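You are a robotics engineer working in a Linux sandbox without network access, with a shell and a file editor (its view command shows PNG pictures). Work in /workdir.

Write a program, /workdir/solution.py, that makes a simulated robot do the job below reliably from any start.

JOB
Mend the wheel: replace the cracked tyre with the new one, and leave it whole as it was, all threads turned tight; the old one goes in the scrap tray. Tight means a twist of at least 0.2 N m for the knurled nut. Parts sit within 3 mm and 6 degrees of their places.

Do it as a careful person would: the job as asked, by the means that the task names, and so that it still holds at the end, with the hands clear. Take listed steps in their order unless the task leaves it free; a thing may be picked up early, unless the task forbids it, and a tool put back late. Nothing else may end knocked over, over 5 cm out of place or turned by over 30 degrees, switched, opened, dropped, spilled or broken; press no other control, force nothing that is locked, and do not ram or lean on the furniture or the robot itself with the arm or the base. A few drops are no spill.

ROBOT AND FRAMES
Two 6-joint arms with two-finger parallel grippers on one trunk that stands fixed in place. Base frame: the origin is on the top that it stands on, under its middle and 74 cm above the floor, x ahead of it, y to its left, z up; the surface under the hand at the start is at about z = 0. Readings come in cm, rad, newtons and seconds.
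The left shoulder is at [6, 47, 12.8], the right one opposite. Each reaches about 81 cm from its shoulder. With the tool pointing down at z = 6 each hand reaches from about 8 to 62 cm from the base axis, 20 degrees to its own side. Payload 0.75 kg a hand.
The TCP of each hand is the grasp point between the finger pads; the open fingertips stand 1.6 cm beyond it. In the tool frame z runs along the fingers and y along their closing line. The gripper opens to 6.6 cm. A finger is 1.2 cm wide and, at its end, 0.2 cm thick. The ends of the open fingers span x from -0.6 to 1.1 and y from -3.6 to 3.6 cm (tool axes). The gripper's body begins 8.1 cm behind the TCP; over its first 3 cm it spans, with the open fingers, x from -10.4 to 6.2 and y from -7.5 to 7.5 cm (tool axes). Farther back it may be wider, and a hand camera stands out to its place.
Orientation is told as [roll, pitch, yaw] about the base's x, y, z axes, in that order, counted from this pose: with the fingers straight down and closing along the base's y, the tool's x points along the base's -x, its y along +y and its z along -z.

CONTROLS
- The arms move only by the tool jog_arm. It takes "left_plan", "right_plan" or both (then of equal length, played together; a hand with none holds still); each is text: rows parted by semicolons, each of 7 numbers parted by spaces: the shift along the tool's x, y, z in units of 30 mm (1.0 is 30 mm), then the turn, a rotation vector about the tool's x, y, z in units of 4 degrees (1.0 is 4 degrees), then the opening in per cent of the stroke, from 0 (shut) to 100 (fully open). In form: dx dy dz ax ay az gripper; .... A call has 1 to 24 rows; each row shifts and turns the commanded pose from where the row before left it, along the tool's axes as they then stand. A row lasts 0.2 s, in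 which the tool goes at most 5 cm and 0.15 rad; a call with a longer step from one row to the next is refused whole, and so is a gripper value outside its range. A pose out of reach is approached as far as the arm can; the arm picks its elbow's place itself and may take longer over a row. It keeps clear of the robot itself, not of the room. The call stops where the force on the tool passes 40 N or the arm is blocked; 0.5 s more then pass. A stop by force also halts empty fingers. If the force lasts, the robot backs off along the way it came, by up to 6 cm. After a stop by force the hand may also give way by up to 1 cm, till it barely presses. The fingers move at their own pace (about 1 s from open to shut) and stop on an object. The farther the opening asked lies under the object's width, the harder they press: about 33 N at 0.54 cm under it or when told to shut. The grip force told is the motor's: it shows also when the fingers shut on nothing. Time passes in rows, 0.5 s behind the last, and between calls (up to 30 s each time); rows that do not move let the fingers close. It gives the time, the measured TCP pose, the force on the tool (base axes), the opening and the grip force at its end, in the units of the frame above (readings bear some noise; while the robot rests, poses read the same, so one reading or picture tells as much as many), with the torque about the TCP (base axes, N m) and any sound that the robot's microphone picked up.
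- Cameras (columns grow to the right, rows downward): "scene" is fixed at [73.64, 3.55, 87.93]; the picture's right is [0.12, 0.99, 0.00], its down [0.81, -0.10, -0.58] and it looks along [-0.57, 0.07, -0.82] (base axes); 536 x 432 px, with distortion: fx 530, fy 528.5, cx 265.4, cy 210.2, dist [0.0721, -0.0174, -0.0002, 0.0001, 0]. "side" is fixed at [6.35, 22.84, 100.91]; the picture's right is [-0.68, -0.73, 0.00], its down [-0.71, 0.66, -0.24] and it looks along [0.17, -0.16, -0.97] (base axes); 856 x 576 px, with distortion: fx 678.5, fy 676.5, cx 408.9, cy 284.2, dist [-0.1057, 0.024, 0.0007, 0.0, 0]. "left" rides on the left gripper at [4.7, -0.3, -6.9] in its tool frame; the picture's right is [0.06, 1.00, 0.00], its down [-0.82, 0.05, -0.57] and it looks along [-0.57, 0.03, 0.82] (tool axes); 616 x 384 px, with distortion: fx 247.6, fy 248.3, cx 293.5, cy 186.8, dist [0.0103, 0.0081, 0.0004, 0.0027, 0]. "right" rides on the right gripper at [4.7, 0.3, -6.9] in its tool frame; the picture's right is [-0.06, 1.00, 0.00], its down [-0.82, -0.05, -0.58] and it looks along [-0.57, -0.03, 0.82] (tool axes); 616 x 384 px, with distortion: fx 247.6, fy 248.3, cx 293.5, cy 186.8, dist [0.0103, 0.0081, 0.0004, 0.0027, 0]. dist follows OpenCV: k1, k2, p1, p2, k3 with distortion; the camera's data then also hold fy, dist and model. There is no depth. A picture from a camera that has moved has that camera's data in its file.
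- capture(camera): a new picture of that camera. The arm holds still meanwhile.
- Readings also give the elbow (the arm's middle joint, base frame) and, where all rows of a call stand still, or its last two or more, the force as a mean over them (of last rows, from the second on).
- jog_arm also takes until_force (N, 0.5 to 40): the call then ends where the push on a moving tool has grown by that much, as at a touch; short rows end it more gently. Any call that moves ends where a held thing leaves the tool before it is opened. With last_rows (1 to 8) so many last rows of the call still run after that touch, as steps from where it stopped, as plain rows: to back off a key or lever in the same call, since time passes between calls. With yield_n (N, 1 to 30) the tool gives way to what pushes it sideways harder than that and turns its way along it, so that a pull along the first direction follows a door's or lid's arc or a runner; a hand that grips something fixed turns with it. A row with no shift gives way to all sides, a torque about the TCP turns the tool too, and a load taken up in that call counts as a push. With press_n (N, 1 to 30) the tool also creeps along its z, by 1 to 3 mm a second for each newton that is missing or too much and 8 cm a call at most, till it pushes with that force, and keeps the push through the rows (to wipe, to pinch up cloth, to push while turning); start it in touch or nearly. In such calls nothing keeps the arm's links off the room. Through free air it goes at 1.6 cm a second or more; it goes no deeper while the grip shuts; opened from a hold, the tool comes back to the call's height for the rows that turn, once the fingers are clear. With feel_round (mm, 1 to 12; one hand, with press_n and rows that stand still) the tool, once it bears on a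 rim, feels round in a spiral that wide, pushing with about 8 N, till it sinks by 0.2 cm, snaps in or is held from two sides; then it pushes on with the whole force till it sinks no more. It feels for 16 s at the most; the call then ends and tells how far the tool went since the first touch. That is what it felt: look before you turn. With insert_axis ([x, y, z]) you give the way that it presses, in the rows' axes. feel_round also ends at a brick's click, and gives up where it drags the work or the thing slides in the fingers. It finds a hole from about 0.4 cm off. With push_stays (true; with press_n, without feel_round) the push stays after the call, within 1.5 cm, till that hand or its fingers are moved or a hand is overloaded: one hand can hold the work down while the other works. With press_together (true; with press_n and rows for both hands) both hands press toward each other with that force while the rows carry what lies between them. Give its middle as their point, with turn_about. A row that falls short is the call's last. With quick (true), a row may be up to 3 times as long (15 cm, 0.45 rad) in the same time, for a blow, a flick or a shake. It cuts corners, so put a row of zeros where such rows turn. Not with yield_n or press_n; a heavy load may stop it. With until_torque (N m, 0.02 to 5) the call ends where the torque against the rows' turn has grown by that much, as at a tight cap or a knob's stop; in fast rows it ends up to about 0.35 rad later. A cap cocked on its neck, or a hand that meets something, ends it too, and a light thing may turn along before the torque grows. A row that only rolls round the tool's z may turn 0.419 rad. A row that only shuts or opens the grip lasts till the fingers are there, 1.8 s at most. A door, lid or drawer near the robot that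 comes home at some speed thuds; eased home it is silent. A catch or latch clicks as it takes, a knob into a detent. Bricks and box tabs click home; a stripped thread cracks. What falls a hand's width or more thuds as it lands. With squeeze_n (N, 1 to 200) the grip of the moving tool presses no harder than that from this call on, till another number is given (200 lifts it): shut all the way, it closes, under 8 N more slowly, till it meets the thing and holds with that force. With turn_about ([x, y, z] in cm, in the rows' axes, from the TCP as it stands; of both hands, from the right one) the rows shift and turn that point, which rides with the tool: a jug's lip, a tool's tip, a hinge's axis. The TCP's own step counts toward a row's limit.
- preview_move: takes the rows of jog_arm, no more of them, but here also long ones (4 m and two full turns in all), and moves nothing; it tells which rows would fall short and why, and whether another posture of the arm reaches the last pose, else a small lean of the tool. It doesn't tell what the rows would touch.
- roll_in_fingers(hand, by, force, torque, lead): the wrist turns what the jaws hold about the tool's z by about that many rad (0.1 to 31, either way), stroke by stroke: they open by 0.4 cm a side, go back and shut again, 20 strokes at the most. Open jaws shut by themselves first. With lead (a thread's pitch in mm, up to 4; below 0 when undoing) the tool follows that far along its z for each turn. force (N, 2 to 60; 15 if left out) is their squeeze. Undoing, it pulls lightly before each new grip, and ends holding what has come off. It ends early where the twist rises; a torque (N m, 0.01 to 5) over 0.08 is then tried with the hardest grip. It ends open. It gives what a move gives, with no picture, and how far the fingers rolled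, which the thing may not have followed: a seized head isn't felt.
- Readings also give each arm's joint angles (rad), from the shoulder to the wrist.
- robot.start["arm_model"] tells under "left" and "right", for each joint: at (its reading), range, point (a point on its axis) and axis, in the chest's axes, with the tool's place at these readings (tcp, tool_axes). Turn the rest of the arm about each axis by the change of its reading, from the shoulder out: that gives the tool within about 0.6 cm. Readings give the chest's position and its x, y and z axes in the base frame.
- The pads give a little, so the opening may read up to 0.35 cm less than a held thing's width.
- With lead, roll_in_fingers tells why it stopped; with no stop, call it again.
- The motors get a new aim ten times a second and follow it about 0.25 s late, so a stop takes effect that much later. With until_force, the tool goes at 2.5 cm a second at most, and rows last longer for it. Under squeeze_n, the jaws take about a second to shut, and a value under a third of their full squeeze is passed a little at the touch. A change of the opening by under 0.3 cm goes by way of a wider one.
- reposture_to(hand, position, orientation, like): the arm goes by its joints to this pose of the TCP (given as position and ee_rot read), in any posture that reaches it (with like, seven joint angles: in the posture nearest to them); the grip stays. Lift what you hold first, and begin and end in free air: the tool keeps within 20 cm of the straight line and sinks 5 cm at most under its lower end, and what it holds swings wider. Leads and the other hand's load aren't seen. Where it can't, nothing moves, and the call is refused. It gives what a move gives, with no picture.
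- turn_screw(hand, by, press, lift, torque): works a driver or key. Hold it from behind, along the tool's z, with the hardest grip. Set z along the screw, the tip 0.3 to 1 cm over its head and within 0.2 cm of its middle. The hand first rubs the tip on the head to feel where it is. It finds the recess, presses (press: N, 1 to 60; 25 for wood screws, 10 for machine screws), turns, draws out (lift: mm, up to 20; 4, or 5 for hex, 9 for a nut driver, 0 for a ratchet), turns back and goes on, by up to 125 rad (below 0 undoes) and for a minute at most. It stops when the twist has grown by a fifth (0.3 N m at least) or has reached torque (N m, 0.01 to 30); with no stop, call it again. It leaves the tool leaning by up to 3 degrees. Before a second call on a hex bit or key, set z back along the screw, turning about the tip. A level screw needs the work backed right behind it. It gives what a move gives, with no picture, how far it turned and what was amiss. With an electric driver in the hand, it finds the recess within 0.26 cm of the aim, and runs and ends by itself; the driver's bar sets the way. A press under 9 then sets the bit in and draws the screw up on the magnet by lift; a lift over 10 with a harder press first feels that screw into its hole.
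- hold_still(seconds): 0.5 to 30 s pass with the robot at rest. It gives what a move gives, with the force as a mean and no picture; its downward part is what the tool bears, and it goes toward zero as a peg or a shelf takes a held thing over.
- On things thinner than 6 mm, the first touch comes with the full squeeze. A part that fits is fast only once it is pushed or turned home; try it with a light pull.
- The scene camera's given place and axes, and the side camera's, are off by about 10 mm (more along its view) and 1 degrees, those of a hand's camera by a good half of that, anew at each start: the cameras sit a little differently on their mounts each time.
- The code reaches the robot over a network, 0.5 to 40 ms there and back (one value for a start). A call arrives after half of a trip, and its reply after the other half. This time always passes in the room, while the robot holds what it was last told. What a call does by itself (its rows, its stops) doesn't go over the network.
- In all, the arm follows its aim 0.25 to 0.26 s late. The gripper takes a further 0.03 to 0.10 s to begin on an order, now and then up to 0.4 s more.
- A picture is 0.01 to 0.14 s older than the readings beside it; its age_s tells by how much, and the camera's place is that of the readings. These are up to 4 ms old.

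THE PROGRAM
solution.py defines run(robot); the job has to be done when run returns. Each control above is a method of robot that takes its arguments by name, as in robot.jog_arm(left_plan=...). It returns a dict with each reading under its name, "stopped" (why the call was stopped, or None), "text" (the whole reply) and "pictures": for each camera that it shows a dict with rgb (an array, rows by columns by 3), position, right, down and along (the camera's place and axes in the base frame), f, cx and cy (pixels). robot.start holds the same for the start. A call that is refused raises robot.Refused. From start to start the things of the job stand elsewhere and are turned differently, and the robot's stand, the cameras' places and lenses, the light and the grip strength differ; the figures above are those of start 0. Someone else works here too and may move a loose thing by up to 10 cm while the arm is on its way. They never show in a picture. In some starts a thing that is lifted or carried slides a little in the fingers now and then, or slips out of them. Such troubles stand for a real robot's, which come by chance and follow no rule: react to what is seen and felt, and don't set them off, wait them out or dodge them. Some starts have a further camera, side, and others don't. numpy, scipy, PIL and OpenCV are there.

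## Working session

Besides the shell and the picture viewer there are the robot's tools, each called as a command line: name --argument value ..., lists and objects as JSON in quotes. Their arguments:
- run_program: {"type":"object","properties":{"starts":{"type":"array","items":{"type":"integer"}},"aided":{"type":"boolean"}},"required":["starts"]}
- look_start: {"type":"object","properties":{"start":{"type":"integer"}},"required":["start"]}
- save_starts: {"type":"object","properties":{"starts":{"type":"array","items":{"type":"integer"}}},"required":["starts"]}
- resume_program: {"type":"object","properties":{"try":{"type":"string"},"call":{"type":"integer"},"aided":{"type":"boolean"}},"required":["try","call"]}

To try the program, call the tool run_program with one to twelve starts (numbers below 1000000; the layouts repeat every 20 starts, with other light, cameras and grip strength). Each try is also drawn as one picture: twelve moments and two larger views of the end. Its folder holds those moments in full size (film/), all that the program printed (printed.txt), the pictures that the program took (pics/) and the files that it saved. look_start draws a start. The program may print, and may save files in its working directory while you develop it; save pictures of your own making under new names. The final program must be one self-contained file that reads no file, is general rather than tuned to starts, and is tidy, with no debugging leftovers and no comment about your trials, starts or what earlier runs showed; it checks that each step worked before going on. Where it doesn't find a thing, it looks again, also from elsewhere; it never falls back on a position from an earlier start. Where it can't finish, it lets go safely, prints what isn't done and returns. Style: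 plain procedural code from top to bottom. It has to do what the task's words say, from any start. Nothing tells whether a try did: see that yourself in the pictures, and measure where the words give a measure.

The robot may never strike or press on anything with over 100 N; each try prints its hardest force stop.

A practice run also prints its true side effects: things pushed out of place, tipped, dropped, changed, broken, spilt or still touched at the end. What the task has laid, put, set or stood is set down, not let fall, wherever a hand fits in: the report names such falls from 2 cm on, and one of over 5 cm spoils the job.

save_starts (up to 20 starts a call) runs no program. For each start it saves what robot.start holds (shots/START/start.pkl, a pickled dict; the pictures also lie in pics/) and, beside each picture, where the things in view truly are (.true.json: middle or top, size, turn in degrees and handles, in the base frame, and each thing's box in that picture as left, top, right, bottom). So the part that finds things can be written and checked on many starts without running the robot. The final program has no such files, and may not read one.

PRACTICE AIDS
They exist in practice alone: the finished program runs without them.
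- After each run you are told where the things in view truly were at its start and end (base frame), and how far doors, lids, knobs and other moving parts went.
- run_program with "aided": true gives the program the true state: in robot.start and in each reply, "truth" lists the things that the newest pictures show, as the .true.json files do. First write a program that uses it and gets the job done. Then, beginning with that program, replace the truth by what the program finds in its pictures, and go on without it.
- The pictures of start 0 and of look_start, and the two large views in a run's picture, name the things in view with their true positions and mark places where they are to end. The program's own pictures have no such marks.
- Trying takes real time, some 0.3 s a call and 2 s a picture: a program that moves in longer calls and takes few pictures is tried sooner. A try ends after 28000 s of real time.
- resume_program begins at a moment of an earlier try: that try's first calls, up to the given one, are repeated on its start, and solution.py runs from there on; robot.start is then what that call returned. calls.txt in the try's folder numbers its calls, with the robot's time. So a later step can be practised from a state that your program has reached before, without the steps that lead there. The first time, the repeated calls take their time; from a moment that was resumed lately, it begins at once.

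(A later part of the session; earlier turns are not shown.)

run_program --starts '[72,73,74,75,76,77,78,79,62,63,65,66]'

```text
start 72: the program ran to its end; ended at 914 s after 554 calls; force stops 0; side effects: none; picture: runs/058_start72/film.png
truly, at the start (base frame, cm): new tyre middle [15.1, -24.8, 1.5], turned 131.0 degrees; clamp plate middle [26.5, -4.5, 9.9], turned -90.0 degrees; knurled nut middle [30.5, -4.5, 10.7], turned -90.0 degrees; knurled nut middle [24.5, -1.0, 10.7], turned -90.0 degrees; knurled nut middle [24.5, -8.0, 10.7], turned -90.0 degrees; cracked tyre middle [26.5, -4.5, 7.3], turned -90.0 degrees; scrap top [29.0, 23.5, 0.4], turned -90.0 degrees; leaflet middle [52.1, -0.6, 13.3], turned -96.0 degrees; scrap tray middle [29.0, 23.5, 1.5], turned -90.0 degrees
truly, at the end (base frame, cm): new tyre middle [26.4, -4.6, 7.3], turned -168.0 degrees; clamp plate middle [26.6, -4.5, 9.9], turned -91.0 degrees; knurled nut middle [30.5, -4.5, 10.7], turned 54.0 degrees; knurled nut middle [24.5, -1.0, 10.7], turned 48.0 degrees; knurled nut middle [24.5, -8.0, 10.7], turned 26.0 degrees; cracked tyre middle [28.8, 23.6, 1.9], turned -92.0 degrees; scrap top [29.0, 23.5, 0.4], turned -90.0 degrees; scrap tray middle [29.0, 23.5, 1.5], turned -90.0 degrees; leaflet middle [52.1, -0.6, 13.3], turned -96.0 degrees
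The wheel is mended.

start 73: the program ran to its end; ended at 1045 s after 676 calls; force stops 0; side effects: none; picture: runs/058_start73/film.png
truly, at the start (base frame, cm): new tyre middle [22.1, -28.6, 1.5], turned 105.0 degrees; clamp plate middle [31.5, 5.5, 9.9], turned -90.0 degrees; knurled nut middle [35.5, 5.5, 10.7], turned -90.0 degrees; knurled nut middle [29.5, 9.0, 10.7], turned -90.0 degrees; knurled nut middle [29.5, 2.0, 10.7], turned -90.0 degrees; cracked tyre middle [31.5, 5.5, 7.3], turned -90.0 degrees; scrap top [34.0, 33.5, 0.4], turned -90.0 degrees; scrap tray middle [34.0, 33.5, 1.5], turned -90.0 degrees; leaflet middle [61.3, -1.7, 13.3], turned -95.0 degrees
truly, at the end (base frame, cm): new tyre middle [31.5, 5.5, 7.3], turned 40.0 degrees; clamp plate middle [31.6, 5.5, 9.9], turned -90.0 degrees; knurled nut middle [35.5, 5.5, 10.7], turned 76.0 degrees; knurled nut middle [29.5, 9.0, 10.7], turned 67.0 degrees; knurled nut middle [29.5, 2.0, 10.7], turned 21.0 degrees; cracked tyre middle [34.2, 33.8, 1.9], turned -105.0 degrees; scrap top [34.1, 33.5, 0.4], turned -90.0 degrees; scrap tray middle [34.1, 33.5, 1.5], turned -90.0 degrees; induction plate middle [26.5, -80.0, 14.3], turned -90.0 degrees
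The wheel is mended.

start 74: the program ran to its end; ended at 954 s after 604 calls; force stops 0; side effects: none; picture: runs/058_start74/film.png
truly, at the start (base frame, cm): new tyre middle [27.5, -32.4, 1.5], turned 41.0 degrees; clamp plate middle [31.5, -4.5, 9.9], turned -90.0 degrees; knurled nut middle [35.5, -4.5, 10.7], turned -90.0 degrees; knurled nut middle [29.5, -1.0, 10.7], turned -90.0 degrees; knurled nut middle [29.5, -8.0, 10.7], turned -90.0 degrees; cracked tyre middle [31.5, -4.5, 7.3], turned -90.0 degrees; scrap top [34.0, 23.5, 0.4], turned -90.0 degrees; scrap tray middle [34.0, 23.5, 1.5], turned -90.0 degrees; leaflet middle [58.3, -13.6, 13.3], turned -101.0 degrees
truly, at the end (base frame, cm): new tyre middle [31.5, -4.4, 7.3], turned 26.0 degrees; clamp plate middle [31.6, -4.4, 9.9], turned -90.0 degrees; knurled nut middle [35.5, -4.5, 10.7], turned 71.0 degrees; knurled nut middle [29.5, -1.0, 10.7], turned 89.0 degrees; knurled nut middle [29.5, -8.0, 10.7], turned 139.0 degrees; cracked tyre middle [34.0, 23.3, 1.9], turned -107.0 degrees; scrap top [34.0, 23.5, 0.4], turned -90.0 degrees; scrap tray middle [34.0, 23.5, 1.5], turned -90.0 degrees; leaflet middle [58.3, -13.6, 13.3], turned -101.0 degrees
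The wheel is mended.

start 75: the program ran to its end; ended at 945 s after 562 calls; force stops 0; side effects: none; picture: runs/058_start75/film.png
truly, at the start (base frame, cm): new tyre middle [14.8, -31.1, 1.5], turned -162.0 degrees; clamp plate middle [21.5, -4.5, 9.9], turned -90.0 degrees; knurled nut middle [25.5, -4.5, 10.7], turned -90.0 degrees; knurled nut middle [19.5, -1.0, 10.7], turned -90.0 degrees; knurled nut middle [19.5, -8.0, 10.7], turned -90.0 degrees; cracked tyre middle [21.5, -4.5, 7.3], turned -90.0 degrees; scrap top [24.0, 23.5, 0.4], turned -90.0 degrees; leaflet middle [45.0, -11.6, 13.3], turned -85.0 degrees; scrap tray middle [24.0, 23.5, 1.5], turned -90.0 degrees
truly, at the end (base frame, cm): new tyre middle [21.5, -4.6, 7.3], turned 55.0 degrees; clamp plate middle [21.4, -4.4, 9.9], turned -90.0 degrees; knurled nut middle [25.5, -4.5, 10.7], turned 77.0 degrees; knurled nut middle [19.5, -1.0, 10.7], turned 51.0 degrees; knurled nut middle [19.5, -8.0, 10.7], turned 155.0 degrees; cracked tyre middle [24.1, 23.4, 1.9], turned -106.0 degrees; scrap top [24.1, 23.5, 0.4], turned -90.0 degrees; scrap tray middle [24.1, 23.5, 1.5], turned -90.0 degrees; leaflet middle [45.0, -11.6, 13.3], turned -85.0 degrees
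The wheel is mended.

start 76: the program ran to its end; ended at 901 s after 536 calls; force stops 0; side effects: none; picture: runs/058_start76/film.png
truly, at the start (base frame, cm): new tyre middle [10.8, -16.6, 1.5], turned 90.0 degrees; clamp plate middle [21.5, 0.5, 9.9], turned -90.0 degrees; knurled nut middle [25.5, 0.5, 10.7], turned -90.0 degrees; knurled nut middle [19.5, 4.0, 10.7], turned -90.0 degrees; knurled nut middle [19.5, -3.0, 10.7], turned -90.0 degrees; cracked tyre middle [21.5, 0.5, 7.3], turned -90.0 degrees; scrap top [24.0, 28.5, 0.4], turned -90.0 degrees; leaflet middle [48.8, -8.5, 13.3], turned -102.0 degrees; scrap tray middle [24.0, 28.5, 1.5], turned -90.0 degrees
truly, at the end (base frame, cm): new tyre middle [21.4, 0.5, 7.3], turned 78.0 degrees; clamp plate middle [21.5, 0.4, 9.9], turned -90.0 degrees; knurled nut middle [25.5, 0.5, 10.7], turned 79.0 degrees; knurled nut middle [19.5, 4.0, 10.7], turned -148.0 degrees; knurled nut middle [19.5, -3.0, 10.7], turned 88.0 degrees; cracked tyre middle [23.9, 28.5, 1.9], turned 43.0 degrees; scrap top [24.0, 28.5, 0.4], turned -90.0 degrees; scrap tray middle [24.0, 28.5, 1.5], turned -90.0 degrees; leaflet middle [48.8, -8.5, 13.3], turned -102.0 degrees
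The wheel is mended.

start 77: the program ran to its end; ended at 923 s after 555 calls; force stops 0; side effects: none; picture: runs/058_start77/film.png
truly, at the start (base frame, cm): new tyre middle [26.7, -24.8, 1.5], turned -143.0 degrees; clamp plate middle [26.5, 5.5, 9.9], turned -90.0 degrees; knurled nut middle [30.5, 5.5, 10.7], turned -90.0 degrees; knurled nut middle [24.5, 9.0, 10.7], turned -90.0 degrees; knurled nut middle [24.5, 2.0, 10.7], turned -90.0 degrees; cracked tyre middle [26.5, 5.5, 7.3], turned -90.0 degrees; scrap top [29.0, 33.5, 0.4], turned -90.0 degrees; leaflet middle [54.4, -7.1, 13.3], turned -103.0 degrees; scrap tray middle [29.0, 33.5, 1.5], turned -90.0 degrees
truly, at the end (base frame, cm): new tyre middle [26.4, 5.5, 7.3], turned -126.0 degrees; clamp plate middle [26.6, 5.5, 9.9], turned -90.0 degrees; knurled nut middle [30.5, 5.5, 10.7], turned 52.0 degrees; knurled nut middle [24.5, 9.0, 10.7], turned 75.0 degrees; knurled nut middle [24.5, 2.0, 10.7], turned -57.0 degrees; cracked tyre middle [29.1, 33.5, 1.9], turned 46.0 degrees; scrap top [29.0, 33.5, 0.4], turned -90.0 degrees; scrap tray middle [29.0, 33.5, 1.5], turned -90.0 degrees; leaflet middle [54.4, -7.1, 13.3], turned -103.0 degrees
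The wheel is mended.

start 78: the program ran to its end; ended at 912 s after 547 calls; force stops 0; side effects: none; picture: runs/058_start78/film.png
truly, at the start (base frame, cm): new tyre middle [23.1, -27.5, 1.5], turned -74.0 degrees; clamp plate middle [31.5, 0.5, 9.9], turned -90.0 degrees; knurled nut middle [35.5, 0.5, 10.7], turned -90.0 degrees; knurled nut middle [29.5, 4.0, 10.7], turned -90.0 degrees; knurled nut middle [29.5, -3.0, 10.7], turned -90.0 degrees; cracked tyre middle [31.5, 0.5, 7.3], turned -90.0 degrees; scrap top [34.0, 28.5, 0.4], turned -90.0 degrees; leaflet middle [60.7, -7.6, 13.3], turned -99.0 degrees; scrap tray middle [34.0, 28.5, 1.5], turned -90.0 degrees
truly, at the end (base frame, cm): new tyre middle [31.5, 0.5, 7.3], turned -123.0 degrees; clamp plate middle [31.6, 0.4, 9.9], turned -90.0 degrees; knurled nut middle [35.5, 0.5, 10.7], turned 100.0 degrees; knurled nut middle [29.5, 4.0, 10.7], turned 60.0 degrees; knurled nut middle [29.5, -3.0, 10.7], turned 66.0 degrees; cracked tyre middle [34.3, 28.3, 1.9], turned -44.0 degrees; scrap top [34.1, 28.4, 0.4], turned -90.0 degrees; scrap tray middle [34.1, 28.4, 1.5], turned -90.0 degrees; leaflet middle [60.7, -7.6, 13.3], turned -99.0 degrees
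The wheel is mended.

start 79: the program ran to its end; ended at 935 s after 583 calls; force stops 0; side effects: none; picture: runs/058_start79/film.png
truly, at the start (base frame, cm): new tyre middle [31.6, -29.5, 1.5], turned -57.0 degrees; clamp plate middle [31.5, 0.5, 9.9], turned -90.0 degrees; knurled nut middle [35.5, 0.5, 10.7], turned -90.0 degrees; knurled nut middle [29.5, 4.0, 10.7], turned -90.0 degrees; knurled nut middle [29.5, -3.0, 10.7], turned -90.0 degrees; cracked tyre middle [31.5, 0.5, 7.3], turned -90.0 degrees; scrap top [34.0, 28.5, 0.4], turned -90.0 degrees; scrap tray middle [34.0, 28.5, 1.5], turned -90.0 degrees; leaflet middle [59.8, 8.9, 13.3], turned -76.0 degrees
truly, at the end (base frame, cm): new tyre middle [31.5, 0.6, 7.3], turned -56.0 degrees; clamp plate middle [31.6, 0.5, 9.9], turned -90.0 degrees; knurled nut middle [35.5, 0.5, 10.7], turned 27.0 degrees; knurled nut middle [29.5, 4.0, 10.7], turned 64.0 degrees; knurled nut middle [29.5, -3.0, 10.7], turned 67.0 degrees; cracked tyre middle [34.3, 28.0, 1.9], turned -46.0 degrees; scrap top [34.1, 28.4, 0.4], turned -90.0 degrees; scrap tray middle [34.1, 28.4, 1.5], turned -90.0 degrees; leaflet middle [59.8, 8.9, 13.3], turned -76.0 degrees
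The wheel is mended.

start 62: the program ran to its end; ended at 911 s after 532 calls; force stops 0; side effects: none; picture: runs/058_start62/film.png
truly, at the start (base frame, cm): new tyre middle [13.5, -21.6, 1.5], turned -149.0 degrees; clamp plate middle [21.5, 0.5, 9.9], turned -90.0 degrees; knurled nut middle [25.5, 0.5, 10.7], turned -90.0 degrees; knurled nut middle [19.5, 4.0, 10.7], turned -90.0 degrees; knurled nut middle [19.5, -3.0, 10.7], turned -90.0 degrees; cracked tyre middle [21.5, 0.5, 7.3], turned -90.0 degrees; scrap top [24.0, 28.5, 0.4], turned -90.0 degrees; leaflet middle [51.9, -5.9, 13.3], turned -74.0 degrees; scrap tray middle [24.0, 28.5, 1.5], turned -90.0 degrees
truly, at the end (base frame, cm): new tyre middle [21.4, 0.6, 7.3], turned 147.0 degrees; clamp plate middle [21.4, 0.4, 9.9], turned -90.0 degrees; knurled nut middle [25.5, 0.5, 10.7], turned 64.0 degrees; knurled nut middle [19.5, 4.0, 10.7], turned 44.0 degrees; knurled nut middle [19.5, -3.0, 10.7], turned 67.0 degrees; cracked tyre middle [24.1, 28.2, 1.9], turned 163.0 degrees; scrap top [24.0, 28.5, 0.4], turned -90.0 degrees; scrap tray middle [24.0, 28.5, 1.5], turned -90.0 degrees; leaflet middle [51.9, -5.9, 13.3], turned -74.0 degrees
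The wheel is mended.

start 63: the program ran to its end; ended at 957 s after 597 calls; force stops 0; side effects: none; picture: runs/058_start63/film.png
truly, at the start (base frame, cm): new tyre middle [11.9, -26.0, 1.5], turned -158.0 degrees; clamp plate middle [26.5, 5.5, 9.9], turned -90.0 degrees; knurled nut middle [30.5, 5.5, 10.7], turned -90.0 degrees; knurled nut middle [24.5, 9.0, 10.7], turned -90.0 degrees; knurled nut middle [24.5, 2.0, 10.7], turned -90.0 degrees; cracked tyre middle [26.5, 5.5, 7.3], turned -90.0 degrees; scrap top [29.0, 33.5, 0.4], turned -90.0 degrees; leaflet middle [53.0, -4.0, 13.3], turned -89.0 degrees; scrap tray middle [29.0, 33.5, 1.5], turned -90.0 degrees
truly, at the end (base frame, cm): new tyre middle [26.4, 5.4, 7.3], turned 154.0 degrees; clamp plate middle [26.5, 5.4, 9.9], turned -90.0 degrees; knurled nut middle [30.5, 5.5, 10.7], turned 86.0 degrees; knurled nut middle [24.5, 9.0, 10.7], turned 59.0 degrees; knurled nut middle [24.5, 2.0, 10.7], turned 106.0 degrees; cracked tyre middle [29.1, 33.4, 1.9], turned 46.0 degrees; scrap top [29.0, 33.5, 0.4], turned -90.0 degrees; scrap tray middle [29.0, 33.5, 1.5], turned -90.0 degrees; leaflet middle [53.0, -4.0, 13.3], turned -89.0 degrees; induction plate middle [21.5, -80.0, 14.3], turned -90.0 degrees
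The wheel is mended.

start 65: the program ran to its end; ended at 941 s after 563 calls; force stops 0; side effects: none; picture: runs/058_start65/film.png
truly, at the start (base frame, cm): new tyre middle [14.5, -28.4, 1.5], turned 23.0 degrees; clamp plate middle [16.5, -4.5, 9.9], turned -90.0 degrees; knurled nut middle [20.5, -4.5, 10.7], turned -90.0 degrees; knurled nut middle [14.5, -1.0, 10.7], turned -90.0 degrees; knurled nut middle [14.5, -8.0, 10.7], turned -90.0 degrees; cracked tyre middle [16.5, -4.5, 7.3], turned -90.0 degrees; scrap top [19.0, 23.5, 0.4], turned -90.0 degrees; leaflet middle [44.1, 0.0, 13.3], turned -83.0 degrees; scrap tray middle [19.0, 23.5, 1.5], turned -90.0 degrees
truly, at the end (base frame, cm): new tyre middle [16.5, -4.4, 7.3], turned -33.0 degrees; clamp plate middle [16.6, -4.5, 9.9], turned -90.0 degrees; knurled nut middle [20.5, -4.5, 10.7], turned 80.0 degrees; knurled nut middle [14.5, -1.0, 10.7], turned 77.0 degrees; knurled nut middle [14.5, -8.0, 10.7], turned 76.0 degrees; cracked tyre middle [19.1, 23.4, 1.9], turned 162.0 degrees; scrap top [19.0, 23.5, 0.4], turned -90.0 degrees; scrap tray middle [19.0, 23.5, 1.5], turned -90.0 degrees; leaflet middle [44.1, 0.0, 13.3], turned -83.0 degrees
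The wheel is mended.

start 66: the program ran to its end; ended at 880 s after 543 calls; force stops 0; side effects: none; picture: runs/058_start66/film.png
truly, at the start (base frame, cm): new tyre middle [25.6, -27.2, 1.5], turned -141.0 degrees; clamp plate middle [26.5, -4.5, 9.9], turned -90.0 degrees; knurled nut middle [30.5, -4.5, 10.7], turned -90.0 degrees; knurled nut middle [24.5, -1.0, 10.7], turned -90.0 degrees; knurled nut middle [24.5, -8.0, 10.7], turned -90.0 degrees; cracked tyre middle [26.5, -4.5, 7.3], turned -90.0 degrees; scrap top [29.0, 23.5, 0.4], turned -90.0 degrees; scrap tray middle [29.0, 23.5, 1.5], turned -90.0 degrees; leaflet middle [56.0, -10.0, 13.3], turned -87.0 degrees
truly, at the end (base frame, cm): new tyre middle [26.5, -4.5, 7.3], turned -97.0 degrees; clamp plate middle [26.5, -4.4, 9.9], turned -91.0 degrees; knurled nut middle [30.5, -4.5, 10.7], turned 78.0 degrees; knurled nut middle [24.5, -1.0, 10.7], turned 72.0 degrees; knurled nut middle [24.5, -8.0, 10.7], turned 76.0 degrees; cracked tyre middle [29.7, 23.3, 1.9], turned -106.0 degrees; scrap top [29.3, 23.3, 0.4], turned -90.0 degrees; scrap tray middle [29.3, 23.3, 1.5], turned -90.0 degrees; leaflet middle [56.0, -10.0, 13.3], turned -87.0 degrees
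The wheel is mended.
```

```bash
cd /workdir; cmp solution.py final_058.py && echo same; wc -l solution.py; ls -d runs/058*; for d in runs/058_start*; do echo $d $(wc -l < $d/calls.txt) $(ls $d/pics | wc -l); cat $d/printed.txt | head -20; done
```

```text
same
1749 solution.py
runs/058_start62
runs/058_start63
runs/058_start65
runs/058_start66
runs/058_start72
runs/058_start73
runs/058_start74
runs/058_start75
runs/058_start76
runs/058_start77
runs/058_start78
runs/058_start79
runs/058_start62 532 168
The wheel is mended.
runs/058_start63 597 176
The wheel is mended.
runs/058_start65 563 174
The wheel is mended.
runs/058_start66 543 160
The wheel is mended.
runs/058_start72 554 170
The wheel is mended.
runs/058_start73 676 170
The wheel is mended.
runs/058_start74 604 168
The wheel is mended.
runs/058_start75 562 176
The wheel is mended.
runs/058_start76 536 160
The wheel is mended.
runs/058_start77 555 160
The wheel is mended.
runs/058_start78 547 160
The wheel is mended.
runs/058_start79 583 172
The wheel is mended.
```

```bash
cd /workdir; ls runs/058_start73; ls runs/058_start73/film; head -c 3000 runs/058_start73/calls.txt
```

```text
calls.txt
film
film.png
pics
printed.txt
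solution.py
00_0s.png
01_32s.png
02_75s.png
03_117s.png
04_171s.png
05_248s.png
06_346s.png
07_477s.png
08_654s.png
09_767s.png
10_898s.png
11_1045s.png
1 2.4 s jog_arm
2 5.5 s jog_arm
3 5.6 s capture
4 6.8 s jog_arm
5 8.0 s jog_arm
6 8.0 s capture
7 9.0 s jog_arm
8 9.0 s capture
9 10.2 s jog_arm
10 10.2 s capture
11 13.0 s jog_arm
12 13.1 s capture
13 14.6 s jog_arm
14 14.7 s capture
15 17.7 s jog_arm
16 18.8 s jog_arm
17 20.1 s jog_arm
18 20.2 s capture
19 21.1 s jog_arm
20 21.1 s capture
21 22.1 s jog_arm
22 22.1 s capture
23 25.6 s jog_arm
24 25.6 s capture
25 27.4 s jog_arm
26 27.4 s capture
27 29.0 s jog_arm
28 30.2 s jog_arm
29 30.2 s capture
30 32.5 s jog_arm
31 33.8 s jog_arm
32 38.0 s jog_arm
33 42.1 s jog_arm
34 46.9 s jog_arm
35 50.6 s jog_arm
36 51.8 s jog_arm
37 56.6 s jog_arm
38 60.6 s jog_arm
39 61.8 s jog_arm
40 62.9 s jog_arm
41 64.1 s jog_arm
42 68.8 s jog_arm
43 72.7 s jog_arm
44 73.8 s jog_arm
45 74.9 s jog_arm
46 79.7 s jog_arm
47 83.7 s jog_arm
48 84.9 s jog_arm
49 89.6 s jog_arm
50 93.3 s jog_arm
51 98.3 s jog_arm
52 102.3 s jog_arm
53 103.5 s jog_arm
54 107.0 s jog_arm
55 108.3 s jog_arm
56 108.3 s capture
57 110.5 s jog_arm
58 110.5 s capture
59 112.1 s jog_arm
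60 114.3 s jog_arm
61 116.0 s jog_arm
62 116.0 s capture
63 117.4 s jog_arm
64 118.5 s jog_arm
65 119.7 s jog_arm
66 120.8 s jog_arm
67 122.0 s jog_arm
68 123.1 s jog_arm
69 124.1 s jog_arm
70 125.6 s jog_arm
71 125.7 s capture
72 127.6 s jog_arm
73 130.6 s jog_arm
74 133.7 s jog_arm
75 134.8 s jog_arm
76 134.9 s capture
77 137.1 s jog_arm
78 138.6 s jog_arm
79 139.8 s jog_arm
80 143.7 s jog_arm
81 147.6 s jog_arm
82 148.8 s jog_arm
83 149.9 s jog_arm
84 151.1 s jog_arm
85 152.2 s jog_arm
86 157.4 s jog_arm
87 161.2 s jog_arm
88 162.3 s jog_arm
89 167.1 s jog_arm
90 170.8 s jog_arm
91 175.9 s jog_arm
92 179.8 s jog_arm
93 184.6 s jog_arm
94 188.3 s jog_arm
95 193.2 s jog_arm
96 197.0 s jog_arm
97 202.2 s jog_arm
98 206.0 s jog_arm
99 209.6 s jog_arm
100 210.4 s jog_arm
101 210.4 s capture
102 212.6 s jog_arm
103 212.6 s capture
104 214.2 s jog_arm
105 217.6 s jog_arm
106 219.3 s jog_arm
107 219.3 s capture
108 220.9 s jog_arm
109 222.0 s jog_arm
110 223.2 s jog_arm
111 224.3 s jog_arm
112 225.5 s jog_arm
113 226.6 s jog_arm
114 227.6 s jog_arm
115 229.1 s jog_arm
116 229.1 s capture
117 231.1 s jog_arm
118 234.2 s jog_arm
119 235.4 s jog_arm
120 235.4 s capture
121 237.6 s jog_arm
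122 238.9 s jog_arm
123 240.1 s jog_arm
124 244.0 s jog_arm
125 247.8 s jog_arm
126 248.9 s jog_arm
127 254.1 s jog_arm
128 257.8 s jog_arm
129 258.9 s jog_arm
130 263.7 s jog_arm
131 267.4 s jog_arm
132 268.6 s jog_arm
133 269.7 s jog_arm
134 274.5 s jog_arm
135 278.2 s jog_arm
136 283.1 s jog_arm
137 286.9 s jog_arm
138 288.0 s jog_arm
139 293.2 s jog_arm
140 296.9 s jog_arm
141 301.6 s jog_arm
142 305.4 s jog_arm
143 306.5 s jog_arm
144 307.7 s jog_arm
145 311.2 s jog_arm
146 312.0 s jog_arm
147 312.0 s capture
148 314.5 s jog_arm
149 314.5 s capture
150 315.9 s jog_arm
151 319.7 s jog_arm
152 321.4 s jog_arm
153 321.4 s capture
154 323.0 s jog_arm
155 324.1 s jog_arm
156 325.3 s jog_arm
157 326.4 s jog_arm
158 327.6 s jog_arm
159 328
```

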